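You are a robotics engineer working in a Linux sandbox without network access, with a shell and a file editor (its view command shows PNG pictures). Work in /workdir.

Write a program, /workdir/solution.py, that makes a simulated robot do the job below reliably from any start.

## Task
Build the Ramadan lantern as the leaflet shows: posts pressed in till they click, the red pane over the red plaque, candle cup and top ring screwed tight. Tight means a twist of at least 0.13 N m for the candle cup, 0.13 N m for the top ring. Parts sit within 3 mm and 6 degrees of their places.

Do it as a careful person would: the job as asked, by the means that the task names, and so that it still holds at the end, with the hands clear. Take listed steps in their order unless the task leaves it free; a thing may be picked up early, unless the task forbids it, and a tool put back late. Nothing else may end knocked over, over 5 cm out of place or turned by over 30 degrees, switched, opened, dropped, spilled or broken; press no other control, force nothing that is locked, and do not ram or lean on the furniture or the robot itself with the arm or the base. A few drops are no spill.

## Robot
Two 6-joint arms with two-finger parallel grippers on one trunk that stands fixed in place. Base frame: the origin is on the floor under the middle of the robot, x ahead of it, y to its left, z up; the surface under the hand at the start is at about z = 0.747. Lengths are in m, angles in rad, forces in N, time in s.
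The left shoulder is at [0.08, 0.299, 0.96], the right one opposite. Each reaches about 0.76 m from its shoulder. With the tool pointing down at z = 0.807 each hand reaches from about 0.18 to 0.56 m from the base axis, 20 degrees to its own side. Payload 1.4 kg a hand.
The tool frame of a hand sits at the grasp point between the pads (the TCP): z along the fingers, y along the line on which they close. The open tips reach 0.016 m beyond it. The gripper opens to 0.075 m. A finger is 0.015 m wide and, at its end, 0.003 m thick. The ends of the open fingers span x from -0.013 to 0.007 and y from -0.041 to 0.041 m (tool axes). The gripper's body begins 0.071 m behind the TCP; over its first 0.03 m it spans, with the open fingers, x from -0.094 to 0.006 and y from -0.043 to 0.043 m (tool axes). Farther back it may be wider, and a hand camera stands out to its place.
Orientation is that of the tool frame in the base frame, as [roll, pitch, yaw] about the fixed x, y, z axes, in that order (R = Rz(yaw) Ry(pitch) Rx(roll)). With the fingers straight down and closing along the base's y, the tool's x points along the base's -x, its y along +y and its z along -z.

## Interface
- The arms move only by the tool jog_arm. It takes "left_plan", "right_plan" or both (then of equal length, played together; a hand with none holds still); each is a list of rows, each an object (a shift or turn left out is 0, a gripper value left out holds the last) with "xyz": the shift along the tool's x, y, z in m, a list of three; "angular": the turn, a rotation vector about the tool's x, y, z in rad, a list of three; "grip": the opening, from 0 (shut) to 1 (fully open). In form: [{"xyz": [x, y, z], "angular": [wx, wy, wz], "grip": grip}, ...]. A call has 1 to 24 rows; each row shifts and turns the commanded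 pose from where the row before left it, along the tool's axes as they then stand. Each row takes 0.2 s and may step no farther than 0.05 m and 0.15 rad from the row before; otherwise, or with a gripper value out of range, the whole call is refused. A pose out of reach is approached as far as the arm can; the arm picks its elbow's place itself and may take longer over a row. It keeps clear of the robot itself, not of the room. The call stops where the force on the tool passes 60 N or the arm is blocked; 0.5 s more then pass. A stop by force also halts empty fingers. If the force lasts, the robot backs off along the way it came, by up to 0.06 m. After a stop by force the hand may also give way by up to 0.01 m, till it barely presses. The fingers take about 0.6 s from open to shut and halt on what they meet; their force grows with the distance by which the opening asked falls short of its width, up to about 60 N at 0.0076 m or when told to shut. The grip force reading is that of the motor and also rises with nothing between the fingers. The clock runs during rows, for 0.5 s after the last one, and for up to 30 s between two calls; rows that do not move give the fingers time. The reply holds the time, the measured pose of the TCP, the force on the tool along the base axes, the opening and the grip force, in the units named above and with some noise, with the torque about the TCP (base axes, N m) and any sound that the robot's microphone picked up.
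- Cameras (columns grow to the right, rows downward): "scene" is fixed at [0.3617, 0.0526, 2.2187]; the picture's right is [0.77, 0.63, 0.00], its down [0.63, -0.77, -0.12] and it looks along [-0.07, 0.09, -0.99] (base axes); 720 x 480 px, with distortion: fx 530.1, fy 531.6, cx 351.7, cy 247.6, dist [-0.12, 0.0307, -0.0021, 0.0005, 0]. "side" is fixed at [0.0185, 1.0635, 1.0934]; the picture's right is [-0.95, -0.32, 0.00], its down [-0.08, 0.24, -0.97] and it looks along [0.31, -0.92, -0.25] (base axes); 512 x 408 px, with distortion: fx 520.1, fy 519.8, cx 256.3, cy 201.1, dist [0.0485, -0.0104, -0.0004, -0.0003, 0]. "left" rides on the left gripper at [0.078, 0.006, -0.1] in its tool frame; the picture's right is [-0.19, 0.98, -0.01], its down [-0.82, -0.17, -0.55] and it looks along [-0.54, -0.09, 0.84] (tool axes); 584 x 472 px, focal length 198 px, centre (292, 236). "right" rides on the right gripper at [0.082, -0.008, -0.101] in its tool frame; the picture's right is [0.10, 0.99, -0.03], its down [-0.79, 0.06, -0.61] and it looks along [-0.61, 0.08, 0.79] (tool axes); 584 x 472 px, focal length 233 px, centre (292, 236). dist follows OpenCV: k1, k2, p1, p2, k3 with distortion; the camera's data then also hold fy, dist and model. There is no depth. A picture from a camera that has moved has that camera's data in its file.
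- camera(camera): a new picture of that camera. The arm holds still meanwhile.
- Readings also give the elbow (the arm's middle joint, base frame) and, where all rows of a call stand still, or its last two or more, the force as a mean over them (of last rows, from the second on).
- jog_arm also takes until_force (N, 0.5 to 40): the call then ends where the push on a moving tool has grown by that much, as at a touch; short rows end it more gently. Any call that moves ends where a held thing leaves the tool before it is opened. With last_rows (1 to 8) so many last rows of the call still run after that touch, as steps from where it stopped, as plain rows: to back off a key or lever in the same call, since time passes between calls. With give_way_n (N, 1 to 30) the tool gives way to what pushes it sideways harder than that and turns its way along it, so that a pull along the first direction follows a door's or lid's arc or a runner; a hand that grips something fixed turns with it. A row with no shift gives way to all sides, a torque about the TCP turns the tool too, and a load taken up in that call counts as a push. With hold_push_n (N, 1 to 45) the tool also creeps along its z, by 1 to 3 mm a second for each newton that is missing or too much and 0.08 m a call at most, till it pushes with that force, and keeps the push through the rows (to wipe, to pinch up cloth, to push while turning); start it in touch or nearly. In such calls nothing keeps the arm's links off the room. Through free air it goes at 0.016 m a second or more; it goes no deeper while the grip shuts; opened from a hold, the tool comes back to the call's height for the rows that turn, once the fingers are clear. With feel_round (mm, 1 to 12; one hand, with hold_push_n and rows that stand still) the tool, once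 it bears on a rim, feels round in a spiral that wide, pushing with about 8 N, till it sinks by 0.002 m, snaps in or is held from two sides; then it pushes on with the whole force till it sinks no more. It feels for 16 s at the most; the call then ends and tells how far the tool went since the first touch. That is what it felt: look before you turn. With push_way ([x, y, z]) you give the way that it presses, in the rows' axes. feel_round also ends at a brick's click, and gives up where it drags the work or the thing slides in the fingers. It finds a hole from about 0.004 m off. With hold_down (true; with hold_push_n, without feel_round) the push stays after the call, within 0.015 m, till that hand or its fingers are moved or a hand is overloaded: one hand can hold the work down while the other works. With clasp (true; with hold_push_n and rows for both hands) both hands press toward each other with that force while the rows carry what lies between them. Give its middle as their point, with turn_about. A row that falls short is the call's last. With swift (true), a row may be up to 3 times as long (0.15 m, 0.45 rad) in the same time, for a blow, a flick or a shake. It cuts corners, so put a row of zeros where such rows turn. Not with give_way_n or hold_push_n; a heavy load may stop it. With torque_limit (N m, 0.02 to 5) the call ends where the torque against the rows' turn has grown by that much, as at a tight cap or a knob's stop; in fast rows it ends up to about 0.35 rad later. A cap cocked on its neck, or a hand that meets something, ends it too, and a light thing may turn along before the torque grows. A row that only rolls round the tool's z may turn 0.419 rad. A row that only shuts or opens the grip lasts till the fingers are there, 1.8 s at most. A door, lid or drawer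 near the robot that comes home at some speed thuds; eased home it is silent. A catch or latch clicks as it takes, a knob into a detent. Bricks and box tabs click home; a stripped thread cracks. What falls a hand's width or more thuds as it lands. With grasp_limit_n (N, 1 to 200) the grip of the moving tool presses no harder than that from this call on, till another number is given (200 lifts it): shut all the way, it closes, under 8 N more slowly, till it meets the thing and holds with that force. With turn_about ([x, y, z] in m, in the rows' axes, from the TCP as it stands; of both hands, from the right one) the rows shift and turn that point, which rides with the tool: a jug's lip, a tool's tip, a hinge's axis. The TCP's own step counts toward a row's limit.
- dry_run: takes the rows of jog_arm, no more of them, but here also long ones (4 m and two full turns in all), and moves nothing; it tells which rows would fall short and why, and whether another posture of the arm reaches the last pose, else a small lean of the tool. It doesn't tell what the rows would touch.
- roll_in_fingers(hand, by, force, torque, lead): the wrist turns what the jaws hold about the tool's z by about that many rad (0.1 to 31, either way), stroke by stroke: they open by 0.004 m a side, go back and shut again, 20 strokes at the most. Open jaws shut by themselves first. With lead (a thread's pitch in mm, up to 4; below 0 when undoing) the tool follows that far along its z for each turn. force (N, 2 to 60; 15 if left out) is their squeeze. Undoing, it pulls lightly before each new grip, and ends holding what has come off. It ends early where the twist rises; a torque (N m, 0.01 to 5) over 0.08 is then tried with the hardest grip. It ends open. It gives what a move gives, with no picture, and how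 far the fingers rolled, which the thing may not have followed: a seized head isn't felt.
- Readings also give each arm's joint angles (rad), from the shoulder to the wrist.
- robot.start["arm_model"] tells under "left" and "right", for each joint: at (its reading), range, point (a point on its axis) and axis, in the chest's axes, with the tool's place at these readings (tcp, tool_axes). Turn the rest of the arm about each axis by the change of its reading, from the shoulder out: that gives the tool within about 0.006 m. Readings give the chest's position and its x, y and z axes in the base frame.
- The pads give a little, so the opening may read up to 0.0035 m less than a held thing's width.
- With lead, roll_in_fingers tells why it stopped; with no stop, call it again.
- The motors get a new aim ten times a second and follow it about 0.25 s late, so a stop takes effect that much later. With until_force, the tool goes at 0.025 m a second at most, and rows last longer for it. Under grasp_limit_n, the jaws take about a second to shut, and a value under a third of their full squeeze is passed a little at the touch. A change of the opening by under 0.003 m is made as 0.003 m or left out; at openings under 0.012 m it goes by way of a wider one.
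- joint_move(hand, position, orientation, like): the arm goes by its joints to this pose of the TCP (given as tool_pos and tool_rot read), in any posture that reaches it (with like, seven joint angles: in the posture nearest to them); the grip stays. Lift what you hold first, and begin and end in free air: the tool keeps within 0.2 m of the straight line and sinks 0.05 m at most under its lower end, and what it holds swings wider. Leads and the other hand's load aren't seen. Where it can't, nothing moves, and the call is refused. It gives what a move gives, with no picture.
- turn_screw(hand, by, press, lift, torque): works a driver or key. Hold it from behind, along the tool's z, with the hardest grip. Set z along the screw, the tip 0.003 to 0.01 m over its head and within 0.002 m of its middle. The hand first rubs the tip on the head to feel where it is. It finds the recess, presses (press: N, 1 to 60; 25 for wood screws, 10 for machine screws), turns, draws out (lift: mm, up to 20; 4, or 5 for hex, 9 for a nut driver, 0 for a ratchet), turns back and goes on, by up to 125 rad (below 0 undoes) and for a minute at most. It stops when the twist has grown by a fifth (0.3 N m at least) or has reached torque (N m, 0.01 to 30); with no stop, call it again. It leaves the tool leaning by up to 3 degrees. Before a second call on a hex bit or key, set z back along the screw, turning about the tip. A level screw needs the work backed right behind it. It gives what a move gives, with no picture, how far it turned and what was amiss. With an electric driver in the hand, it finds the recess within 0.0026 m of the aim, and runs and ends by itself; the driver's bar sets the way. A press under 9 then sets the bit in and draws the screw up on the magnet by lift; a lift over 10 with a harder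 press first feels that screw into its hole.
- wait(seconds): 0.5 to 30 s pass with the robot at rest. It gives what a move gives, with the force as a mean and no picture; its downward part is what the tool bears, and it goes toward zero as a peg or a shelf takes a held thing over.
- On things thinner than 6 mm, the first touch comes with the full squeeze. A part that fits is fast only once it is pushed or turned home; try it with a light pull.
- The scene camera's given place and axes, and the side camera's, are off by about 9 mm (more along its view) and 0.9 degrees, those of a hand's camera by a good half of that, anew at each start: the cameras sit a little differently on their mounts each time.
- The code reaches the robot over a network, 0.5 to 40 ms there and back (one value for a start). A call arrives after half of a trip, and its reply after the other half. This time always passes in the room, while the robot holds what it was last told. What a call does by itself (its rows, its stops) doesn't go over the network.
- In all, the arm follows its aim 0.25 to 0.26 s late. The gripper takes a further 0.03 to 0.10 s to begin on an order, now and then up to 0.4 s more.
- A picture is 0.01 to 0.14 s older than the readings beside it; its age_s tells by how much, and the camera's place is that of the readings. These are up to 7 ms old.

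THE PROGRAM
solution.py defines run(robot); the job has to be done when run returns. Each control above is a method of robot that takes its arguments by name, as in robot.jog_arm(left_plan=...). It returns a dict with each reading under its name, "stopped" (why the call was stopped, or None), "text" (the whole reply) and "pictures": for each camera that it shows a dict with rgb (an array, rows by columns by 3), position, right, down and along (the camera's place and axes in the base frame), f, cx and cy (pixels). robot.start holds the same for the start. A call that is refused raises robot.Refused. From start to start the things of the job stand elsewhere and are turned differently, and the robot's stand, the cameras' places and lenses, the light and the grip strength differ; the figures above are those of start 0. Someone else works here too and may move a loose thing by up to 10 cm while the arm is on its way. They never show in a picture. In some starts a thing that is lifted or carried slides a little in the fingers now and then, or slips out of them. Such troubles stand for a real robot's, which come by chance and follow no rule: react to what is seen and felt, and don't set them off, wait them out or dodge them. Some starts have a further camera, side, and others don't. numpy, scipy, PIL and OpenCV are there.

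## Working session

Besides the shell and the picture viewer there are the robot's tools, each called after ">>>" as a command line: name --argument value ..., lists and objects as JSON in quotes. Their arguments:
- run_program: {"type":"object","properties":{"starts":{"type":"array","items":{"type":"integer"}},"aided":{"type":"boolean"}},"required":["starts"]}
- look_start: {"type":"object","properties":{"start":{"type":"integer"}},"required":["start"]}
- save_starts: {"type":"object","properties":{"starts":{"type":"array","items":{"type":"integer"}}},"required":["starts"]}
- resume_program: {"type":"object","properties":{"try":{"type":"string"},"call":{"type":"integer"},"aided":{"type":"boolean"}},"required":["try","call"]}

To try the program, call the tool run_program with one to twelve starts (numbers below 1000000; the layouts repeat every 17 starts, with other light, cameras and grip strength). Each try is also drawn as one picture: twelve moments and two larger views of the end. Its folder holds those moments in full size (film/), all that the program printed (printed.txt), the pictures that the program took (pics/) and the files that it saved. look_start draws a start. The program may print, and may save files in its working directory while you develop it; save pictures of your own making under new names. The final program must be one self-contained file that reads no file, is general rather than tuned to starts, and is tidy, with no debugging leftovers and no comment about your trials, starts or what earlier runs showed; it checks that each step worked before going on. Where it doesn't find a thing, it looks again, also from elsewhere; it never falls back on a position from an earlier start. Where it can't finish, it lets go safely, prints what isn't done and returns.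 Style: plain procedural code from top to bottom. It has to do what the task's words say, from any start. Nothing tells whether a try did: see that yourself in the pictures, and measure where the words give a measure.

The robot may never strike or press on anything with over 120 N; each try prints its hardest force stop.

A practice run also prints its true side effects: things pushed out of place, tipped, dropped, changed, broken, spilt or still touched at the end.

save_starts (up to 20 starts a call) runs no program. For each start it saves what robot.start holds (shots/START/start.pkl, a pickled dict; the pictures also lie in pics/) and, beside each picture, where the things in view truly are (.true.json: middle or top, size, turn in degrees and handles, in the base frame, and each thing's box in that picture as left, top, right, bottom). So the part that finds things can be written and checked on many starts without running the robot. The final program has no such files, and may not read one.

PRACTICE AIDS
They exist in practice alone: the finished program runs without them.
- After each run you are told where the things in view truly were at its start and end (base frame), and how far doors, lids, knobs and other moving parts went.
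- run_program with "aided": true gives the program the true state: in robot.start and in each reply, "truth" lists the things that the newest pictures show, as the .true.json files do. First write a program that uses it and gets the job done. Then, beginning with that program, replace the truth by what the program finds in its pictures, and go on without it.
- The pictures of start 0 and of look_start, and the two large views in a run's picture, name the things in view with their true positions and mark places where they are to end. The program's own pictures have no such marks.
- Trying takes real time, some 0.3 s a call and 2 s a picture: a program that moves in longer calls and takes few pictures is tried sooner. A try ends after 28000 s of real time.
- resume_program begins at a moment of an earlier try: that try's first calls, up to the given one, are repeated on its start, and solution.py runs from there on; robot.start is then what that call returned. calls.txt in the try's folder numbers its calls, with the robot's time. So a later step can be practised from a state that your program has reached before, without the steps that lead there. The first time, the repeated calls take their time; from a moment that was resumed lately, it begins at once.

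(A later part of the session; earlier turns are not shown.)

```bash
cd /workdir; cat src/f_*.py src/g_*.py
```

```text
# ---------------------------------------------------------------- keeping clear

TRUNK = np.array([faces_of(block(-0.3, 0.16, -0.44, 0.44, 0.6, 0.86)), faces_of(block(-0.1, 0, -0.04, 0.04, 0.8, 1.6))]
                 + [faces_of(np.vstack([circle(0.055, -0.1), circle(0.055, 0.09)]) + FOOT[hand]) for hand in HANDS])
BALL = unit(np.vstack([np.eye(3), -np.eye(3), block(-1, 1, -1, 1, -1, 1)]))
LINK_RADIUS = 0.042
ARM_MARGIN = np.repeat([0.008, 0.025], [9, 10])[:, None, None] * [0, 0, 0, 1]
OPEN = 0.075
TUCKED = [np.array([0, -0.1, 1.45, 1.3, 0, 0]), np.array([0, -0.6, 1.7, 1.2, 0, 0]), np.array([0, 0.1, 1.0, 1.1, 0, 0])]
PARKED = {'left': TUCKED[0] + [0.9, 0, 0, 0, 0, 0], 'right': TUCKED[0] - [0.7, 0, 0, 0, 0, 0]}


def links(hand, q):
    """Points along an arm, from its shoulder to its wrist."""
    places = apply(ARM[hand]['base'], FOOT[hand] + skeleton(q + ARM[hand]['offset'])[0])
    return np.vstack([np.linspace(places[1], places[2], 5), np.linspace(places[2], places[3], 5)[1:], places[4]])


def arm_solids(hand, q, width):
    balls = [np.c_[BALL, -BALL @ centre - LINK_RADIUS] for centre in links(hand, q)]
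    return np.vstack([placed(gripper(hand, width)['faces'], true_pose(hand, q, ARM[hand])), balls])


def obstacles(things, arms=()):
    """What to keep clear of: the furniture, some things and, with room to spare, some arms' solids."""
    return {'faces': np.vstack([WORLD['furniture'], solids_of(things)] + [faces - ARM_MARGIN for faces in arms]),
            'skin': np.vstack([np.zeros((0, 3))] + [skin(thing) for thing in things])}


def gap_to(room, points, faces):
    """The gap between a body, given by its skin and its solids, and the obstacles or the table."""
    centre = points.mean(0)
    reach = norm(points - centre).max() + 0.04
    near_faces = room['faces'][(room['faces'] @ np.r_[centre, 1]).max(1) < reach]
    near_skin = room['skin'][norm(room['skin'] - centre) < reach]
    return min(distance(points, near_faces).min(), distance(near_skin, faces).min(initial=0.04),
               points[:, 2].min() - WORLD['table'])


def clearance(hand, q, width, room, load=None, slack=0.0):
    """The smallest gap round an arm and its load. The fingertips count as farther off by the slack."""
    T, shape = true_pose(hand, q, ARM[hand]), gripper(hand, width)
    faces = placed(shape['faces'], T)
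    gaps = [gap_to(room, apply(T, shape['fingers']), faces[[0, 2]]) + slack,
            gap_to(room, apply(T, shape['body']), np.delete(faces, [0, 2], 0)),
            distance(links(hand, q)[3:], room['faces']).min() - LINK_RADIUS,
            distance(apply(forward(hand, q), np.vstack(shape['solids'])), TRUNK).min()]
    if load:
        carried = {'kind': load['kind'], 'T': T @ load['hold']}
        gaps.append(gap_to(room, skin(carried), solids_of([carried])))
    return min(gaps)


def effort(hand, a, b):
    """About how far the hand travels between two postures, its turn counted in."""
    return norm((b - a) * [0.45, 0.45, 0.4, 0.3, 0.25, 0.15])


def route(hand, start, goal, width, room, load, detours=150):
    """Postures that lead from one to another with nothing in the way, or None."""
    gap = cache(lambda *q: clearance(hand, np.array(q), width, room, load))

    def clear(a, b):
        for q in np.linspace(a, b, int(effort(hand, a, b) / 0.02) + 2):
            wanted = min(0.028, *(gap(*end) - 0.002 + 0.1 * effort(hand, q, end) for end in (start, goal)))
            if gap(*q) < wanted:
                return False
        return True

    def lifted(q, tucked, share):
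        return q + share * (tucked - q) * [0, 1, 1, 1, 1, 0]

    rng, shares = np.random.default_rng(0), (0, 0.25, 0.55, 1)
    ways = [[start, lifted(start, tucked, a), lifted(goal, tucked, b), goal]
            for tucked in TUCKED for a in shares for b in shares]
    ways.sort(key=lambda way: sum(effort(hand, a, b) for a, b in zip(way, way[1:])))
    for _ in range(detours):
        tucked = TUCKED[rng.integers(len(TUCKED))]
        asides = [np.clip(lifted(q, tucked, rng.uniform(0, 0.6)) + rng.normal(0, 0.2, 6), Q_LOW + 0.1, Q_HIGH - 0.1)
                  for q in (start, goal)]
        ways.append([start, asides[0], lifted(asides[0], tucked, 1), lifted(asides[1], tucked, 1), asides[1], goal])
    return next((way[1:] for way in ways if all(b[2] > FOREARM_BEND + 0.2 and clear(a, b) for a, b in zip(way, way[1:]))), None)


# ---------------------------------------------------------------- choosing grasps and viewpoints

# Per kind, in mm: the heights at which the pads may take it, the handiest first, each with its width there.
GRIPS = {'cup': [(23, 32), (6, 18)], 'candle': [(44, 22), (28, 22), (12, 22)], 'post': [(106, 16), (75, 16), (40, 16)],
         'pane': [(101, 3), (80, 3), (30, 3), (7, 3)], 'roof': [(61, 42)], 'ring': [(6, 22), (LOOP_MIDDLE, 2 * WIRE)]}
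DEPTH = {'cup': STUD, 'candle': CUP_TOP - CUP_FLOOR, 'post': PEG, 'pane': PANE_TOP + 1, 'roof': SKIRT, 'ring': STUD}
SCREWED = ('cup', 'ring')
PAD, APPROACH, STROKE_OPENING, FIRST_TURN = 0.009, 0.035, 0.052, 0.4
HAND_OVER = 3.0   # what it costs to pass a part to the other hand
TILTS = np.radians([15, 0, 25, 35, -15, -30, 45, 52, 60, 67, 75, -45, -60, -70, -80, 82, 90, -90, 104])


def grasp(point, heading, tilt):
    """The tool's pose with the middle of its pads at a point."""
    return pose(pointing(heading, tilt), point) @ shift(0, 0, -PAD)


def grasps(thing, batch):
    """Ways to take a thing: the tool's pose in the thing's frame as the jaws come, and the thing's pose in the shut
    jaws. After the first batch they may lie off a flat thing's middle, stand askew to it, open less or lie lower."""
    kind, mm = thing['kind'], WORLD['mm']
    if batch:
        ways = np.random.default_rng(batch).uniform([0, -1.5, -10, -1.2, 0.008, -len(GRIPS[kind])],
                                                    [2 * np.pi, 2.4, 30, 1.2, 0.015, len(GRIPS[kind])], (4000, 6))
        ways[:, 3] -= np.clip(ways[:, 3], -0.4, 0.4)
        ways = np.maximum(ways, [0, -9, 0, -9, 0, 0])
    else:
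        count = SYMMETRY[kind] if kind in ('post', 'pane') else 24
        ways = product(bearing(thing['T'][2]) + np.arange(count) * 2 * np.pi / count, TILTS, [0], [0],
                       [0.012 if kind == 'pane' else 0.016], [0])
    for heading, tilt, back, skew, spare, site in ways:
        height, width = GRIPS[kind][int(site)]
        back, skew = (0, 0) if width > 10 else (back, 0.6 * skew) if kind == 'pane' else (LOOP - 3, skew)
        if width < 10 or kind == 'post':
            heading -= wrap(heading, 2 * np.pi / SYMMETRY[kind])
        point = rz(heading) @ [-back * np.sign(tilt), 0, height + min(0.15 * back, 2)] * mm
        G = grasp(point, heading, tilt) @ shift(0, 0, -0.002 * (thing['T'][2, 2] < 0.7))
        yield {'cost': 0.5 * (tilt - 0.25) ** 2 + 3 * abs(skew) + 0.01 * back + 60 * (0.016 - spare) + 0.7 * int(site),
               'at': about(point, rz(skew)) @ G, 'hold': inv(G), 'width': width * mm,
               'opening': width * mm + spare + 0.025 * abs(skew)}


def fits(kind, hand, option):
    """Whether the hand touches a part with its pads alone."""
    shape, held = gripper(hand, option['width'] + 0.004), {'kind': kind, 'T': option['hold']}
    return (distance(shape['skin'], solids_of([held])).min() > 0 and distance(skin(held), shape['faces']).min() > 0
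            and distance(skin(held), shape['faces'][4:]).min() > 0.005)


def strain(q):
    """How near a posture is to the joints' limits and to a straight elbow."""
    return np.square(np.maximum(1 - np.r_[q - Q_LOW, Q_HIGH - q, (q[2] - FOREARM_BEND - 0.2) / 2] / 0.25, 0)).sum()


def cost_of(hand, T, heights, width=None, room=None, slack=0.004):
    """What it costs to hold the tool at some heights over a pose: endless where it can't, more where it is tight."""
    postures = []
    for height in heights:
        postures.append(joints_for(hand, raised(T, height)))
        if postures[-1] is None:
            return np.inf
    gap = min(clearance(hand, q, width, room, slack=slack) for q in postures) if room else 1
    return np.inf if gap < 0.006 else max(map(strain, postures)) + 2 * max(0, 1 - (gap - 0.006) / 0.012) ** 2


def pick_options(thing, batches=8):
    """The grasps that can be reached from above with level jaws, cheapest first. Those that have missed cost more."""
    room, slack, options = obstacles(all_but(thing)), 0.004 if thing['T'][2, 2] > 0.7 else 0.01, []
    for batch in range(batches):
        if any(option['cost'] < batch for option in options):
            break
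        for option in grasps(thing, batch):
            T = thing['T'] @ option['at']
            for hand in HANDS if abs(T[2, 1]) < 0.2 and T[2, 2] < -0.1 else ():
                cost = option['cost'] + cost_of(hand, T, (0, APPROACH), option['opening'], room, slack)
                coming = {'hold': inv(raised(T, 0.015)) @ thing['T'], 'width': option['opening'] - 0.006}
                if cost < np.inf and fits(thing['kind'], hand, option) and fits(thing['kind'], hand, coming):
                    cost += sum(2 * np.exp(-np.square((T - missed) * [2, 2, 2, 120]).sum()) for missed in WORLD['missed'])
                    options.append({**option, 'cost': cost, 'hand': hand})
    return sorted(options, key=lambda option: option['cost'])


def place_option(kind, hand, hold, seats, room=None):
    """The cheapest of a held part's like poses in some seats, the far ones first: cost and pose."""
    count, best = SYMMETRY[kind] if kind in ('post', 'pane', 'roof') else 24, (np.inf, None)
    heights, opening = (0, DEPTH[kind] * WORLD['mm'] + 0.02), GRIPS[kind][0][1] * WORLD['mm'] + 0.01
    for T in [seat @ pose(rz(2 * np.pi * k / count)) for seat in seats for k in range(count)]:
        q = joints_for(hand, T @ inv(hold))
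        cost = np.inf if q is None else 0.1 * q[5] ** 2 + 0.06 / norm(T[:3, 3] - foot(hand))
        if cost < np.inf and cost + strain(q) < best[0]:
            turns = (0, -FIRST_TURN) if kind in SCREWED else (0,)
            cost += max(cost_of(hand, T @ pose(rz(turn)) @ inv(hold), heights, opening, room, 0.008) for turn in turns)
            best = min(best, (cost, T), key=lambda pair: pair[0])
    return best


def transfer(kind, options, seats, room=None):
    """The cheapest of some grasps for taking a part and putting it into a seat: cost and grasp."""
    best = (np.inf, None)
    for option in options:
        if option['cost'] + 0.1 < best[0]:
            cost = option['cost'] + min(HAND_OVER, place_option(kind, option['hand'], option['hold'], seats, room)[0])
            best = min(best, (cost, option), key=lambda pair: pair[0])
    return best


def foot(hand):
    return apply(ARM[hand]['base'], FOOT[hand])


def showing_poses(hand, room):
    """Free poses of a tool over the bench that the other hand can get at too, the easiest first."""
    found, rng = [], np.random.default_rng(0)
    for *spot, heading, tilt, roll in rng.uniform([0.3, 0.06, 0.1, -1.3, -0.3, -2], [1.1, 0.3, 0.3, 1.3, 2, 2], (5000, 6)):
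        point = apply(bench()[0], spot)
        far = max(norm(point - foot(side)) for side in HANDS)
        if far < 0.62 and len(found) < 300 and distance([point], room['faces'])[0] > 0.08:
            T = pose(pointing(bearing(point - foot(hand)) + heading, tilt, roll), point)
            cost = max(cost_of(hand, T @ shift(0, 0, -back), (0,), OPEN, room) for back in (0, APPROACH))
            found += [(cost + 2 * far + spot[2], T)] if cost < 0.7 else []
    return [T for _, T in sorted(found, key=lambda pair: pair[0])]


def meetings(kind, giver, held, wanted, poses, room):
    """Those of some grasps with which the other hand can take a held part over, each with a pose for the giver."""
    taker, own = OTHER[giver], placed(gripper(giver, held['width'] + 0.012)['faces'], inv(held['hold']))
    for option in wanted:
        apart = distance(apply(option['at'], gripper(taker, option['opening'])['skin']), own).min() > 0.006
        for T in poses[giver] if apart else ():
            postures = [joints_for(taker, T @ held['hold'] @ option['at'] @ shift(0, 0, -back), 0.12) for back in (0, APPROACH)]
            if all(q is not None for q in postures):
                both = {**room, 'faces': np.vstack([room['faces'], arm_solids(giver, joints_for(giver, T), held['width']) - ARM_MARGIN])}
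                if (min(clearance(taker, q, option['opening'], both) for q in postures) > 0
                        and clearance(giver, joints_for(giver, T), held['width'], room, {**held, 'kind': kind}) > 0.02):
                    yield {**option, 'hand': taker}, T
                    break


def hand_over_option(thing, giver, seats):
    """How the other hand may take a load over: to put it in itself, or else to give it back in a better grasp."""
    kind, taker, room, upright = thing['kind'], OTHER[giver], obstacles(all_but(thing)), {**thing, 'T': np.eye(4)}
    ways = [{**way, 'at': inv(way['hold']), 'opening': way['width'] + 0.02}
            for way in [*grasps(upright, 0), *islice(grasps(upright, 1), 400)]]
    ways = sorted((way for way in ways if fits(kind, taker, way)), key=lambda way: way['cost'])
    poses = {hand: showing_poses(hand, room) for hand in HANDS}
    good = {hand: [way for way in ways[:200] if place_option(kind, hand, way['hold'], seats, room)[0] < 2] for hand in HANDS}
    and_back = (found for found in meetings(kind, giver, thing, ways, poses, room)
                if any(meetings(kind, taker, found[0], good[giver], poses, room)))
    return next(meetings(kind, giver, thing, good[taker], poses, room), None) or next(and_back, None)


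def stroke_option(hand, point, room=None):
    """The best clockwise stroke about the upright through a point: worth, tilt, first and last heading."""
    best = (0, 0, 0, 0)
    for tilt in (0.25, 0.45, 0, 0.65, 0.85, -0.25):
        first, headings = None, bearing(point - foot(hand)) + np.linspace(1.8, -1.8, 19)
        for heading in headings if best[0] < 3.4 - abs(tilt - 0.25) else ():
            if cost_of(hand, grasp(point, heading, tilt), (0.006,), STROKE_OPENING, room) < 2:
                first = heading if first is None else first
                best = max(best, (first - heading - abs(tilt - 0.25), tilt, first, heading))
            else:
                first = None
    return best


def seat_of(name, number=0):
    """Where a part belongs, in the plinth's frame; a post in the socket with the given number."""
    mm, kind = WORLD['mm'], kind_of(name)
    if kind == 'post':
        return pose(p=square(SOCKET, PLINTH_TOP - PEG)[number] * mm)
    if kind == 'pane':
        return pose(rz((2, 3, 1, 0)[WORLD['panes'].index(name)] * QUARTER)) @ shift(0, -SOCKET * mm, PLINTH_TOP * mm)
    roof = POST_TOP - PEG - SKIRT
    return shift(0, 0, (PLINTH_TOP + {'cup': 0, 'candle': CUP_FLOOR, 'roof': roof, 'ring': roof + DOME_TOP}[kind]) * mm)


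def seats_for(name):
    """The seats that are still free for a part."""
    seats = [seat_of(name, number) for number in range(4 if name in POSTS else 1)]
    taken = [inv(THINGS['plinth']['T']) @ thing['T'] for thing in WORLD['built'] if thing['kind'] == 'post']
    return [seat for seat in seats if all(norm((seat - T)[:3, 3]) > 0.02 for T in taken)]


def building_spot():
    """A free pose for the plinth, turned clockwise from where it is, at which the hands can do all the rest."""
    plinth, spots, best = THINGS['plinth'], [], (np.inf, None)
    room = obstacles(all_but(plinth, THINGS['cup']))
    options = {name: pick_options(THINGS[name]) for name in (*PANE_COLOURS, 'post 1', 'roof', 'candle') if name in THINGS}
    options = {name: found[:8] + found[8::len(found) // 8 + 1] for name, found in options.items() if found}
    for x, y in product(np.arange(-0.3, 0.31, 0.02), np.arange(-0.285, -0.08, 0.02)):
        spot = np.r_[apply(THINGS['leaflet']['T'], [x, y, 0])[:2], plinth['T'][2, 3]]
        way = np.linspace(plinth['T'][:3, 3], spot, 4)[1:, None] + circle(0.094, 0.008, 24) * WORLD['mm'] / MM
        tight = max(0, 0.012 - distance(way.reshape(-1, 3), room['faces']).min())
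        crowded = max(0, 0.16 - distance([spot + 0.08 * UP], room['faces'])[0])
        far = {hand: norm((spot - foot(hand))[:2]) for hand in HANDS}
        stretch = sum(max(0, far[found[0]['hand']] - 0.42) ** 2 for found in options.values())
        cost = 200 * tight + 15 * crowded + 300 * (min(far.values()) - 0.35) ** 2 + 30 * stretch
        spots.append((cost + 3 * norm(spot - plinth['T'][:3, 3]), *spot))
    for cost, *spot in sorted(spots)[:8]:
        loop = spot + seat_of('ring')[:3, 3] + LOOP_MIDDLE * WORLD['mm'] * UP
        cost += (3.6 - max(stroke_option(hand, loop)[0] for hand in HANDS)) ** 2 / 2
        for turn in np.arange(8) * np.pi / 12 if cost < best[0] else ():
            T = pose(rz(-turn) @ plinth['T'][:3, :3], spot)
            costs = [transfer(kind_of(name), found, [T @ seat_of(name)])[0] - found[0]['cost']
                     for name, found in options.items()]
            best = min(best, (cost + 0.1 * turn + sum(costs), T, costs), key=lambda pair: pair[0])
    note('spot', best[0], np.array(best[2]))  # DEV
    return best[1]


def viewpoints(hand, points, others, other_arm):
    """Postures from which a hand's camera sees some points: worth, posture and the direction of its view."""
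    arm, target, room, found = ARM[hand], points.mean(0), obstacles(THINGS.values(), [other_arm]), []
    for heading, tilt, roll, *aside in np.random.default_rng(0).uniform([-1.4, -0.2, -2.2, -0.6, -0.6], [1.4, 1.4, 2.2, 0.6, 0.1], (240, 5)):
        R, sight, away = pointing(bearing(target - foot(hand)) + heading, tilt, roll), unit(np.r_[aside, 1]), 0.15
        while away < 0.45:
            T = pose(R, target) @ shift(*-apply(arm['mount'], sight * away))
            q = joints_for(hand, T, 0.1)
            gap = 0 if q is None else clearance(hand, q, OPEN, room)
            if gap > 0.03:
                view = {'hand': hand, 'T': T @ arm['mount'], 'f': arm['f'], 'width': OPEN, 'hands': other_arm}
                found.append((share_seen(view, points, others) ** 2 / away, q, view['T'][:3, :3] @ sight))
                break
            away += 0.06 - 1.5 * gap
    return found


# ---------------------------------------------------------------- moving and looking
# A step that doesn't work raises RuntimeError, with what was seen or felt.

GIVE = 1 / np.array([400, 400, 400, 20, 20, 15])   # how far a motor falls behind its aim, rad per N m
STILL = {'xyz': [0, 0, 0]}


def require(condition, trouble):
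    if not condition:
        raise RuntimeError(trouble)


def reading(hand, name):
    return WORLD['reply'][f'{hand}_{name}']


def read_pose(hand):
    return pose(Rotation.from_euler('xyz', reading(hand, 'tool_rot')).as_matrix(), reading(hand, 'tool_pos'))


def lens_pose(picture):
    u, _, vt = np.linalg.svd(np.column_stack([picture['right'], picture['down'], picture['along']]))
    return pose(u @ vt, picture['position'])


def posture(hand):
    return inverse(hand, read_pose(hand))


def tool(hand):
    return true_pose(hand, posture(hand), ARM[hand])


def jog(hand, rows, **options):
    arm = ARM[hand]
    for first in range(0, len(rows), 24):
        reply = WORLD['reply'] = WORLD['robot'].jog_arm(**{hand + '_plan': rows[first:first + 24]}, **options)
        WORLD['heard'] += str(reply.get('heard') or '')
        if arm['load']:
            arm['load']['T'] = tool(hand) @ arm['load']['hold']
        if 'left the tool' in str(reply['stopped']):
            arm['load'] = None
        if reply['stopped'] or 'out of reach' in reply['text']:
            arm.update(aim=posture(hand), goal=tool(hand), lag=np.zeros(6))
            raise RuntimeError(f"the {hand} arm stopped: {reply['stopped'] or 'out of reach'}")


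def drive(hand, aims, still=0, **options):
    """Leads the motors' aims through some postures."""
    poses = [forward(hand, ARM[hand]['aim'])]
    for a, b in zip([ARM[hand]['aim'], *aims], aims):
        coarse = np.array([forward(hand, q) for q in np.linspace(a, b, 7)])
        steps = np.linalg.inv(coarse[:-1]) @ coarse[1:]
        count = int(6 * max(norm(steps[:, :3, 3]).max() / 0.042, norm(rotvec(steps[:, :3, :3])).max() / 0.13)) + 1
        poses += [forward(hand, q) for q in np.linspace(a, b, count + 1)[1:]]
    steps = [inv(A) @ B for A, B in zip(poses, poses[1:])]
    ARM[hand]['aim'] = aims[-1]
    jog(hand, [{'xyz': D[:3, 3].tolist(), 'angular': rotvec(D[:3, :3]).tolist()} for D in steps] + [STILL] * still, **options)


def set_jaws(hand, opening, force=200):
    jog(hand, [{'grip': min(float(opening) / OPEN, 1.0)}], grasp_limit_n=force)


def pushing(hand, q, force):
    """How far the aims have to lie beyond a posture for the pads to push down with a force."""
    places, axes, R = skeleton(q)
    levers = places[5] - R @ (WRIST - PAD * UP) - places
    return (GIVE + ARM[hand]['flex']) * np.cross(levers, axes)[:, 2] * force


def aims_for(hand, poses, force=0.0):
    postures = [joints_for(hand, T, 0.0) for T in poses]
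    require(all(q is not None for q in postures), f"the {hand} hand can't reach that far")
    ARM[hand]['goal'] = poses[-1]
    return [q + ARM[hand]['lag'] + pushing(hand, q, force) for q in postures]


def glide(hand, T, step=0.012, force=0.0, still=0):
    """Moves the tool in a straight line."""
    drive(hand, aims_for(hand, line(ARM[hand]['goal'], T, step), force), still)


def twist(hand, point, angle, force=0.0):
    """Turns the tool clockwise about the upright through a point."""
    turns = np.linspace(0, -angle, int(abs(angle) / 0.125) + 2)[1:]
    drive(hand, aims_for(hand, [about(point, rz(turn)) @ ARM[hand]['goal'] for turn in turns], force))


def off_goal(hand):
    """How far the foot of the load, or the middle of the pads, is from where it should be."""
    tip = ARM[hand]['load']['hold'][:3, 3] if ARM[hand]['load'] else PAD * UP
    return apply(tool(hand), tip) - apply(ARM[hand]['goal'], tip)


def home_in(hand, T, tolerance=0.4 * MM):
    """Moves the tool in a straight line, then shifts the aims till it really is there."""
    arm = ARM[hand]
    glide(hand, T, 0.008)
    for _ in range(6):
        note('     home', off_goal(hand) * 1000, level=3)  # DEV
        if norm(off_goal(hand) * [1, 1, 0.5]) < tolerance:
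            break
        arm['lag'] = np.clip(arm['lag'] + 0.75 * (joints_for(hand, T, 0.0) - posture(hand)), -0.02 - GIVE, 0.02 + GIVE)
        glide(hand, T)


def solids_now(hand):
    return arm_solids(hand, posture(hand), reading(hand, 'width'))


def room_for(hand, *left_out):
    return obstacles(all_but(ARM[hand]['load'], *left_out), [solids_now(OTHER[hand])])


def travel(hand, q, still=1):
    """Takes an arm to a posture, round whatever is in the way."""
    arm = ARM[hand]
    require(q is not None, f"the {hand} hand can't reach that far")
    if effort(hand, posture(hand), q) > 0.015:
        way = route(hand, posture(hand), q, reading(hand, 'width'), room_for(hand), arm['load'])
        require(way, f'no free way for the {hand} arm')
        arm.update(goal=true_pose(hand, q, arm), lag=np.zeros(6), amend=np.eye(4))
        drive(hand, [b for a, b in zip([posture(hand), *way], way) if norm(b - a) > 1e-6], still)


def look(hand):
    arm, picture = ARM[hand], WORLD['robot'].camera(camera=hand)['pictures'][hand]
    view = {'hand': hand, 'q': inverse(hand, lens_pose(picture) @ inv(arm['bracket'])), 'rgb': picture['rgb'],
            'f': arm['f'], 'slack': 0.2, 'width': reading(hand, 'width'),
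            'other': (posture(OTHER[hand]), reading(OTHER[hand], 'width'))}
    place_views([view])
    return {**view, 'T': arm['amend'] @ view['T']}


def survey_postures(hand):
    """Postures of all sorts, high over the table, that look at the whole bench."""
    postures = []
    for i, heading in enumerate(np.linspace(*{'left': (1.35, -0.85), 'right': (-0.6, 1.0)}[hand], 22)):
        far, high, tilt, lean, roll = (0.5 + i * np.array([0.618, 0.414, 0.732, 0.449, 0.16])) % 1
        R = pointing(heading, 0.65 * tilt) @ rx(0.9 * lean - 0.45) @ rz(1.6 * np.sin(2 * np.pi * roll))
        reached = (joints_for(hand, pose(R, FOOT[hand] + rz(heading) @ [reach, 0, 0.09 * high - 0.005]), 0.06)
                   for reach in np.arange(0.26 + 0.08 * far + 0.05 * tilt, 0.2, -0.02))
        postures += [q for q in reached if q is not None][:1]
    return postures


def wake(robot):
    WORLD.update(robot=robot, reply=robot.start, errors=np.zeros(2 * len(ARM_SPREAD)), table=0.75,
                 furniture=TRUNK, built=[], done=[], missed=[], heard='')
    make_shapes(1.0)
    for hand in HANDS:
        picture = robot.start['pictures'][hand]
        ARM[hand] = {'bracket': inv(read_pose(hand)) @ lens_pose(picture), 'f': picture['f'], 'load': None}
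        ARM[hand].update(arm_from(np.zeros(len(ARM_SPREAD)), hand), aim=posture(hand), lag=np.zeros(6), amend=np.eye(4))
        drive(hand, [PARKED[hand]])


def survey():
    """Calibrates the arms, and finds the leaflet, the parts and the furniture."""
    views = []
    for hand in HANDS:
        for q in survey_postures(hand):
            drive(hand, [q], 2)
            views.append(look(hand))
        drive(hand, [PARKED[hand]])
    points = calibrate(views)
    learn_greys(views)
    require(find_leaflet(views, points), 'the leaflet is not to be seen')
    level_on(THINGS['leaflet'], views)
    WORLD['panes'] = read_leaflet(views)
    require(find_plinth(views), 'the plinth is not to be seen')
    WORLD['table'] = THINGS['plinth']['T'][2, 3]
    WORLD['built'].append(THINGS['plinth'])
    require(turn_to_plaque(views), 'the red plaque is not to be seen')
    missing = find_parts(['roof', *POSTS, 'cup', 'ring', *PANE_COLOURS, 'candle'], views, bench())
    find_parts(missing, views, bench())
    blocks = find_blocks(views, BOARD * WORLD['mm'], np.multiply((250, 280), WORLD['mm']), 0.003, 2)
    blocks += find_blocks(views, 0.085, (0.22, 0.286), 0.016, 1)
    trunk = pose(rz(bearing(foot('left') - foot('right')) - QUARTER), foot('left')) @ shift(*-FOOT['left'])
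    WORLD['furniture'] = np.array([*placed(TRUNK, trunk), *map(faces_of, blocks)])
    return views
```

```bash
cd /workdir; cat src/h_*.py; cat dev/harness.py
```

```text
# ---------------------------------------------------------------- looking closer

# How the lantern may have been shifted and turned on the table, and a load in the jaws.
LANTERN_ASIDE = [(aside, 0) for aside in circle(0.006, 0, 5)] + [((0, 0, 0), -0.13 * k) for k in range(-1, 11)]
LANTERN_ASIDE += list(product(circle(0.013, 0, 8), (0, 0.15, -0.15, -0.3)))
LOAD_ASIDE = list(product([(0, 0, 0), *circle(0.007, 0, 6)[:, [1, 2, 0]]], (0, 0.09, -0.09, 0.2, -0.2)))


def park(hand):
    travel(hand, PARKED[hand], 0)


def look_around(hand, points, others, count, known=(), steep=0):
    """Views of some points from sides as unlike each other, and some known ones, as the hand can find."""
    options, views, known = viewpoints(hand, points, others, solids_now(OTHER[hand])), [], list(known)
    if reading(hand, 'width') < 0.07:
        set_jaws(hand, OPEN)
    while options and len(views) < count:
        options.sort(key=lambda option: option[0] * abs(option[2][2]) ** steep
                     * min([1.5] + [norm(np.cross(option[2], way) * [1, 1, 3]) for way in known]))
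        _, q, way = options.pop()
        if route(hand, posture(hand), q, OPEN, room_for(hand), None, 0):
            travel(hand, q, 2)
            views.append({**look(hand), 'slack': 1.0})
            known.append(way)
    require(views, f'the {hand} hand finds no place to look from')
    return views


def look_at(points, others, count, steep=0):
    """Views of some points from the nearer of the empty hands."""
    hands = sorted((hand for hand in HANDS if not ARM[hand]['load']), key=lambda hand: norm(points.mean(0) - foot(hand)))
    for hand in hands[1:]:
        park(hand)
    return look_around(hands[0], points, others, count, steep=steep)


def look_closer(name):
    """Fits a part to close views; tells whether it is about where it was thought to be."""
    thing = THINGS[name]
    views = look_at(skin(thing)[::3], all_but(thing), 3)
    before = thing['T']  # DEV
    score = settle(thing, views)
    note('closer', name, score, (thing['T'] - before)[:3, 3] * 1000, np.degrees(rotvec((thing['T'] @ inv(before))[:3, :3])))  # DEV
    keep('closer' + name, views)  # DEV
    return score > 0.62


def locate(name):
    """Looks for a part where it was last seen, then round that place, then all over the bench."""
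    spots = list(apply(bench()[0], [(x, 0.25, 0) for x in (0.7, 0.45, 0.95, 0.2)]))
    if name in THINGS:
        last = np.r_[middle(THINGS[name])[:2], WORLD['table']]
        spots = sorted([last, *spots], key=lambda spot: norm(spot - last))
        if skin(THINGS[name])[:, 2].min() < WORLD['table'] + 0.03 and look_closer(name):
            return THINGS[name]
    views = []
    for spot in spots:
        views += look_at(spot + circle(0.14, 0.02), [], 5, steep=2)
        keep('search' + name, views)  # DEV
        if not find_parts([name], views, patch_around(spot, 0.21)) and look_closer(name):
            return THINGS[name]
    require(False, f'the {name} is not to be seen')


def register(views):
    """Fits the lantern to each view in turn, and moves the earlier views along with it."""
    plinth = THINGS['plinth']
    for n, view in enumerate(views):
        before = plinth['T']
        level = pose(rz(bearing(before[:, 0])), [*before[:2, 3], WORLD['table']])
        starts = [before] + [level @ pose(rz(turn), aside) for aside, turn in LANTERN_ASIDE]
        score = fit_from(starts, WORLD['built'], [view], (4, 4, 2, 0.4, 0.4, 3), enough=0.76)
        note('   lantern', view['hand'], WORLD['tries'], score, (plinth['T'] - before)[:3, 3] * 1000, np.degrees(rotvec((plinth['T'] @ inv(before))[:3, :3])), level=2)  # DEV
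        for earlier in views[:n]:
            earlier['T'] = plinth['T'] @ inv(before) @ earlier['T']
            ARM[earlier['hand']]['amend'] = plinth['T'] @ inv(before) @ ARM[earlier['hand']]['amend']
    return views


def measure(hand):
    """Measures with both cameras how the load lies in the hand and where the lantern stands."""
    thing, views = ARM[hand]['load'], register([look(OTHER[hand]), look(hand)])
    pads = tool(hand) @ shift(0, 0, PAD)
    starts = [pads @ pose(ry(turn), aside) @ inv(pads) @ thing['T'] for aside, turn in LOAD_ASIDE]
    score = fit_from(starts, [thing], views, (2, 1.5, 2, 1.2, 3, 1.2), frame=pads, enough=0.62)
    D = inv(thing['hold']) @ inv(tool(hand)) @ thing['T']  # DEV
    note('   held', WORLD['tries'], score, D[:3, 3] * 1000, np.degrees(rotvec(D[:3, :3])), level=2)  # DEV
    keep('measure', views)  # DEV
    thing['hold'] = inv(tool(hand)) @ thing['T']


def misfit(thing, seat):
    """Where a part's foot is, seen from its seat."""
    return (inv(THINGS['plinth']['T'] @ seat) @ thing['T'])[:3, 3]


# ---------------------------------------------------------------- taking and placing

def rise(hand, height):
    """Lifts the tool straight up, as far as the arm allows."""
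    T = ARM[hand]['goal']
    while height > 0 and joints_for(hand, raised(T, 0.005)) is not None:
        T, height = raised(T, 0.005), height - 0.005
    glide(hand, T)


def take(thing, option):
    hand, kind = option['hand'], thing['kind']
    park(OTHER[hand])
    set_jaws(hand, option['opening'])
    travel(hand, joints_for(hand, raised(thing['T'] @ option['at'], 0.035)), 2)
    views = [look(hand)]
    before = thing['T']  # DEV
    score = fit([thing], views, (3, 3, 1, 0.3, 0.3, 1), (6, 4, 3, 2))[0]
    note('pregrasp', score, contrast(thing, views), (thing['T'] - before)[:3, 3] * 1000)  # DEV
    keep('pregrasp', views)  # DEV
    require(score + min(contrast(thing, views), 0.3) > 0.45, f"the {thing['name']} is no longer there")
    T = thing['T'] @ option['at']
    home_in(hand, raised(T, 0.028), 1.5 * MM)
    home_in(hand, raised(T, 0.005), 0.8 * MM)
    glide(hand, T, 0.003)
    set_jaws(hand, 0, 30 if kind in ('pane', 'candle') else 200)
    brief(hand, 'gripped', GRIP[kind][1] * WORLD['mm'])  # DEV
    require(abs(reading(hand, 'width') + 0.0008 - GRIP[kind][1] * WORLD['mm']) < 0.003, f"the {thing['name']} isn't in the jaws")
    thing['hold'], ARM[hand]['load'] = option['hold'], thing
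    glide(hand, raised(T, 0.03), 0.004)
    rise(hand, 0.1)


def bring(hand, seats):
    """Carries the load over the handiest of some seats, turned as suits the hand, and sets the other camera on it."""
    thing, plinth = ARM[hand]['load'], THINGS['plinth']
    park(OTHER[hand])
    cost, T = place_option(thing['kind'], hand, thing['hold'], [plinth['T'] @ seat for seat in seats], room_for(hand))
    require(cost < np.inf, f"the {thing['name']} can't be put in with this grip")
    travel(hand, joints_for(hand, raised(T @ inv(thing['hold']), GRIP[thing['kind']][2] * WORLD['mm'] + 0.02)))
    points = apply(thing['T'], np.vstack([square(0.01, 0.01), square(0.01, -0.015), square(0.03, -0.01)]))
    own = unit(points.mean(0) - (tool(hand) @ ARM[hand]['mount'])[:3, 3])
    look_around(OTHER[hand], points, all_but(thing), 1, [own])
    return inv(plinth['T']) @ T


def over(hand, seat, height):
    """The tool's pose that holds the load at a height over its seat."""
    return THINGS['plinth']['T'] @ raised(seat, height) @ inv(ARM[hand]['load']['hold'])


def start_in(hand, seat):
    """Sets the load into the mouth of its seat."""
    thing = ARM[hand]['load']
    mouth = GRIP[thing['kind']][2] * WORLD['mm']
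    measure(hand)
    home_in(hand, over(hand, seat, mouth + 0.005), MM)
    for tries in range(8):
        measure(hand)
        note('   at', misfit(thing, seat) * 1000 - [0, 0, mouth * 1000])  # DEV
        aside = shift(*rz(2.4 * tries)[:, 0] * 0.5 * MM * np.sqrt(tries)) @ seat
        home_in(hand, over(hand, aside, mouth + 0.002))
        glide(hand, over(hand, aside, mouth - 0.005), MM, still=1)
        brief(hand, '   tap', misfit(thing, seat) * 1000 - [0, 0, mouth * 1000])  # DEV
        measure(hand)
        note('   seen', misfit(thing, seat) * 1000 - [0, 0, mouth * 1000])  # DEV
        if misfit(thing, seat)[2] < mouth - 0.0025:
            return
        glide(hand, over(hand, seat, mouth + 0.004))
    require(False, f"the {thing['name']} doesn't go in")


def push_home(hand, seat):
    """Lowers the load to the bottom of its seat; a post is pressed till it clicks."""
    thing = ARM[hand]['load']
    for height in misfit(thing, seat)[2] * np.array([0.92, 0.8, 0.55, 0.25, 0] if thing['kind'] == 'pane' else [0]):
        glide(hand, over(hand, seat, height), 0.003)
        brief(hand, '   down', misfit(thing, seat) * 1000)  # DEV
        require(misfit(thing, seat)[2] < height + 0.005, f"the {thing['name']} sticks")
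    if thing['kind'] == 'post':
        for force in (6, 11, 17, 24, 32, 40, 48):
            if 'snap' not in WORLD['heard']:
                glide(hand, over(hand, seat, 0), force=force, still=1)
        glide(hand, over(hand, seat, 0))
        require('snap' in WORLD['heard'], f"the {thing['name']} doesn't click")


def let_go(hand):
    set_jaws(hand, reading(hand, 'width') + 0.012)
    ARM[hand]['load'] = None
    rise(hand, 0.04)


def check_seat(hand, thing, seat):
    """Looks whether a part that was let go sits in its seat; from then on it counts as part of the lantern."""
    views = register([look(OTHER[hand]), look(hand)])
    seated, highest = THINGS['plinth']['T'] @ seat, 0.0075 if thing['kind'] in SCREWED else 0.003
    score = fit_from([thing['T'], seated], [thing], views, (2, 2, 4, 2, 2, 2))
    off = inv(seated) @ thing['T']
    note('seated', thing['name'], score, off[:3, 3] * 1000, np.degrees(rotvec(off[:3, :3])))  # DEV
    keep('seated' + thing['name'], views)  # DEV
    require(score > 0.3 and norm(off[:2, 3]) < 0.003 and off[2, 3] < highest and off[2, 2] > np.cos(0.08),
            f"the {thing['name']} doesn't sit right")
    thing['T'] = raised(seated, off[2, 3] * (thing['kind'] in SCREWED))
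    WORLD['built'].append(thing)


def fetch(name, seats):
    """Takes a part, unless a hand has it already; returns that hand."""
    for hand in HANDS:
        if ARM[hand]['load']:
            return hand
    thing = locate(name)
    cost, option = transfer(thing['kind'], pick_options(thing), [THINGS['plinth']['T'] @ seat for seat in seats],
                            obstacles(all_but(thing)))
    require(option, f'no hand can bring the {name} to its place')
    note('option', cost, option['hand'], np.degrees(np.arccos(-option['at'][2, 2])))  # DEV
    take(thing, option)
    return option['hand']


def put_on(name):
    seats = seats_for(name)
    hand = fetch(name, seats)
    thing, seat, WORLD['heard'] = THINGS[name], bring(hand, seats), ''
    checkpoint('over' + name, (hand, seat))  # DEV
    start_in(hand, seat)
    if name in SCREWED:
        seat = pose(rz(-FIRST_TURN)) @ seat
        twist(hand, middle(thing), FIRST_TURN, 3)
        glide(hand, ARM[hand]['goal'])
    else:
        push_home(hand, seat)
    let_go(hand)
    check_seat(hand, thing, seat)
    tell(thing['kind'], name, 'plinth')  # DEV


# ---------------------------------------------------------------- screwing

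TIGHT = 0.25   # N m more than it takes to run a nut down; the job asks for 0.13


def grip_point(thing):
    return apply(thing['T'], (GRIP['cup'][0] if thing['kind'] == 'cup' else LOOP_MIDDLE + 2) * WORLD['mm'] * UP)


def reach_for(hand, thing, heading, tilt):
    """Brings the open jaws round the cup or the ring on the lantern."""
    park(OTHER[hand])
    set_jaws(hand, STROKE_OPENING)
    travel(hand, joints_for(hand, raised(grasp(grip_point(thing), heading, tilt), 0.035)))
    register([look(hand)])
    glide(hand, grasp(grip_point(thing), heading, tilt), 0.008)


def get_hold(hand, thing, heading, tilt):
    views = register([look(hand)])
    before = thing['T']  # DEV
    score = fit([thing], views, (0.01, 0.01, 1, 0.01, 0.01, 5), frame=thing['T'])[0]
    note('   on stud', score, misfit(thing, seat_of(thing['name'])) * 1000, np.degrees(rotvec((thing['T'] @ inv(before))[:3, :3])))  # DEV
    keep('stud', views)  # DEV
    tell(thing['name'], 'plinth')  # DEV
    home_in(hand, grasp(grip_point(thing), heading, tilt), 0.8 * MM)
    set_jaws(hand, 0)
    require(reading(hand, 'width') > 0.002, f"the {thing['name']} isn't in the jaws")


def stroke(hand, thing, angle, torques):
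    """Turns a nut by up to an angle, in short steps once the twist grows. A push keeps the plinth from turning along.
    Returns how far it was turned and whether it is tight."""
    turned, excess = 0, [0, 0]
    while turned < angle - 0.01 and sum(excess[-2:]) < 2 * TIGHT:
        free = excess[-1] < 0.08
        step = min(0.37 if free else 0.05, angle - turned)
        twist(hand, grip_point(thing), step, 10 if free else 24)
        thing['T'], turned = thing['T'] @ pose(rz(-step)), turned + step
        torques.append(reading(hand, 'wrist_torque')[2])
        excess.append(torques[-1] - np.median(torques))
    note('stroke', hand, angle, torques[2 - len(excess):], reading(hand, 'width'), reading(hand, 'force'))  # DEV
    twist(hand, grip_point(thing), -0.1 * excess[-1])
    return turned - 0.1 * excess[-1], sum(excess[-2:]) >= 2 * TIGHT


def screw_tight(name):
    thing, torques = THINGS[name], [0.05] * 20
    room = obstacles(all_but(thing))
    (worth, tilt, first, last), hand = max((stroke_option(hand, grip_point(thing), room), hand) for hand in HANDS)
    note('strokes', hand, worth, tilt)  # DEV
    require(worth > 0, f'no hand can turn the {name}')
    heading = (first + last) / 2
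    reach_for(hand, thing, heading, tilt)
    for _ in range(30):
        start = first - (first - bearing(thing['T'][:, 0])) % QUARTER * (name == 'ring')
        twist(hand, grip_point(thing), heading - start)
        get_hold(hand, thing, start, tilt)
        turned, tight = stroke(hand, thing, start - last, torques)
        heading = start - turned
        set_jaws(hand, STROKE_OPENING)
        if tight:
            twist(hand, grip_point(thing), heading - (first + last) / 2)
            rise(hand, 0.04)
            register([look(hand)])
            tell(name, 'plinth', 'roof')  # DEV
            require(misfit(thing, seat_of(name))[2] < 0.0035, f'the {name} jams before it is down')
            return
    require(False, f"the {name} doesn't get tight")


def slide_plinth():
    """Slides the plinth by its cup to where the hands reach it well. It is turned clockwise only, which keeps the cup tight."""
    plinth, cup, spot = THINGS['plinth'], THINGS['cup'], building_spot()
    room, ways = obstacles(all_but(plinth, cup)), []
    for hand, tilt, turn in product(HANDS, (0.25, 0, 0.5, 0.75), np.linspace(-1.8, 1.8, 13)):
        heading = bearing(middle(cup) - foot(hand)) + turn
        at = inv(plinth['T']) @ grasp(grip_point(cup), heading, tilt)
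        cost = sum(cost_of(hand, T @ at, (0, 0.036), STROKE_OPENING, room) for T in (plinth['T'], spot))
        ways.append((cost + (tilt - 0.25) ** 2 + 0.02 * turn ** 2, hand, heading, tilt))
    cost, hand, heading, tilt = min(ways)
    note('slide', cost, hand, (spot - plinth['T'])[:3, 3] * 1000, rotvec((spot @ inv(plinth['T']))[:3, :3]))  # DEV
    if cost < np.inf:
        reach_for(hand, cup, heading, tilt)
        get_hold(hand, cup, heading, tilt)
        glide(hand, spot @ inv(plinth['T']) @ ARM[hand]['goal'], 0.006)
        move_to(WORLD['built'], spot)
        home_in(hand, ARM[hand]['goal'], 2 * MM)
        let_go(hand)
        register([look(hand)])
        tell('cup', 'plinth')  # DEV


# ---------------------------------------------------------------- the job

def back_off():
    """Opens the hands that carry nothing, and lifts the hands clear."""
    for hand in HANDS:
        if ARM[hand]['load']:
            rise(hand, 0.12)
        elif clearance(hand, posture(hand), reading(hand, 'width'), obstacles(THINGS.values())) < 0.02:
            let_go(hand)


def persist(step, *arguments):
    """Does a step, and begins it anew if something goes wrong."""
    for _ in range(DEV['retries']):
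        try:
            return step(*arguments)
        except (RuntimeError, WORLD['robot'].Refused) as trouble:
            print(f'Trying again: {trouble}.')
            checkpoint(f"trouble{DEV['calls']}")  # DEV
            back_off()
    return step(*arguments)


def build():
    posts = sorted(POSTS, key=lambda name: min(norm(middle(THINGS[name]) - foot(hand)) for hand in HANDS) if name in THINGS else 1)
    for name in ('cup', 'candle', *posts, *WORLD['panes'], 'roof', 'ring'):
        if name in WORLD.setdefault('done', []): continue  # DEV
        if not any(t['name'] == name for t in WORLD['built']):  # DEV
            persist(put_on, name)
            checkpoint('on' + name)  # DEV
        if name in SCREWED:
            persist(screw_tight, name)
        if name == 'cup':
            persist(slide_plinth)
        WORLD['done'].append(name)
        checkpoint(name)  # DEV


def run(robot):
    wake(robot)
    survey()
    checkpoint('survey')  # DEV
    build()
    for hand in HANDS:
        park(hand)


import os, pickle, time, traceback
np.set_printoptions(precision=2, suppress=True, linewidth=220)
cv2.setNumThreads(1)
DEV = {'calls': 0, 'pics': 0, 'level': 2, 't0': time.time(), 'truth': {}, 'n': 0, 'retries': 1}
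def short(n): return n.replace('lantern ', '').replace(' glass pane', '').replace('corner ', '').replace('candle cup', 'cup').replace('top ', '')
def note(*a, level=1):
    if level <= DEV['level']: print(f"#{DEV['calls']}", *[round(float(x), 3) if isinstance(x, (float, np.floating)) else x for x in a], flush=True)
class Proxy:
    def __init__(self, robot): self.robot = robot; self.start = robot.start; self.Refused = robot.Refused
    def __getattr__(self, name):
        def call(**kw):
            r = getattr(self.robot, name)(**kw); DEV['calls'] += 1; DEV['pics'] += name == 'camera'
            if name == 'camera' and r.get('truth'): DEV['truth'] = r['truth']
            extra = {k: v for k, v in r.items() if not k.startswith(('left_', 'right_', 'chest')) and 'allow a turn' not in k and k not in ('text', 'pictures', 'truth', 'time', 'arm_model') and v is not None}
            if extra and name != 'camera': note('   >>', str(extra)[:400])
            return r
        return call
def tell(*names):
    note('   TRUE', [(short(t['name']), t['centre'], t.get('yaw'), t.get('tilt')) for t in DEV['truth'] if short(t['name']) in names])
def state():
    return (DEV['calls'], ARM, {k: v for k, v in WORLD.items() if k != 'robot'} | {'reply': {k: v for k, v in WORLD['reply'].items() if k != 'pictures'}}, THINGS)
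def checkpoint(tag, extra=None):
    pickle.dump(state() + (extra,), open(f"state_{tag.replace(' ', '')}.pkl", 'wb'))
    note(f"== {tag}: sim {WORLD['reply']['time']:.0f}s real {time.time() - DEV['t0']:.0f}s cpu {time.process_time():.0f}s pics {DEV['pics']}")
def keep(tag, views):
    small = [{**v, 'rgb': None} for v in views]
    pickle.dump(state() + (small,), open(f"keep_{DEV['calls']:04d}_{tag.replace(' ', '')}.pkl", 'wb'))
_look = look
def look(hand):
    v = _look(hand); v['pic'] = DEV['pics'] - 1; return v
def restore(robot, path):
    DEV['calls'], arm, world, things, extra = pickle.load(open('/workdir/runs/' + path, 'rb'))
    ARM.update(arm); WORLD.update(world, robot=robot); THINGS.update(things); make_shapes(WORLD['mm'] / MM)
    [a.setdefault('amend', np.eye(4)) for a in ARM.values()]; WORLD.setdefault('heard', '')
    return extra
def brief(hand, *tag):
    r = WORLD['reply']
    note(*tag, 'F', np.array(r.get(hand + '_mean force', r[hand + '_force'])), 'M', r[hand + '_wrist_torque'], 'w', r[hand + '_width'])
```

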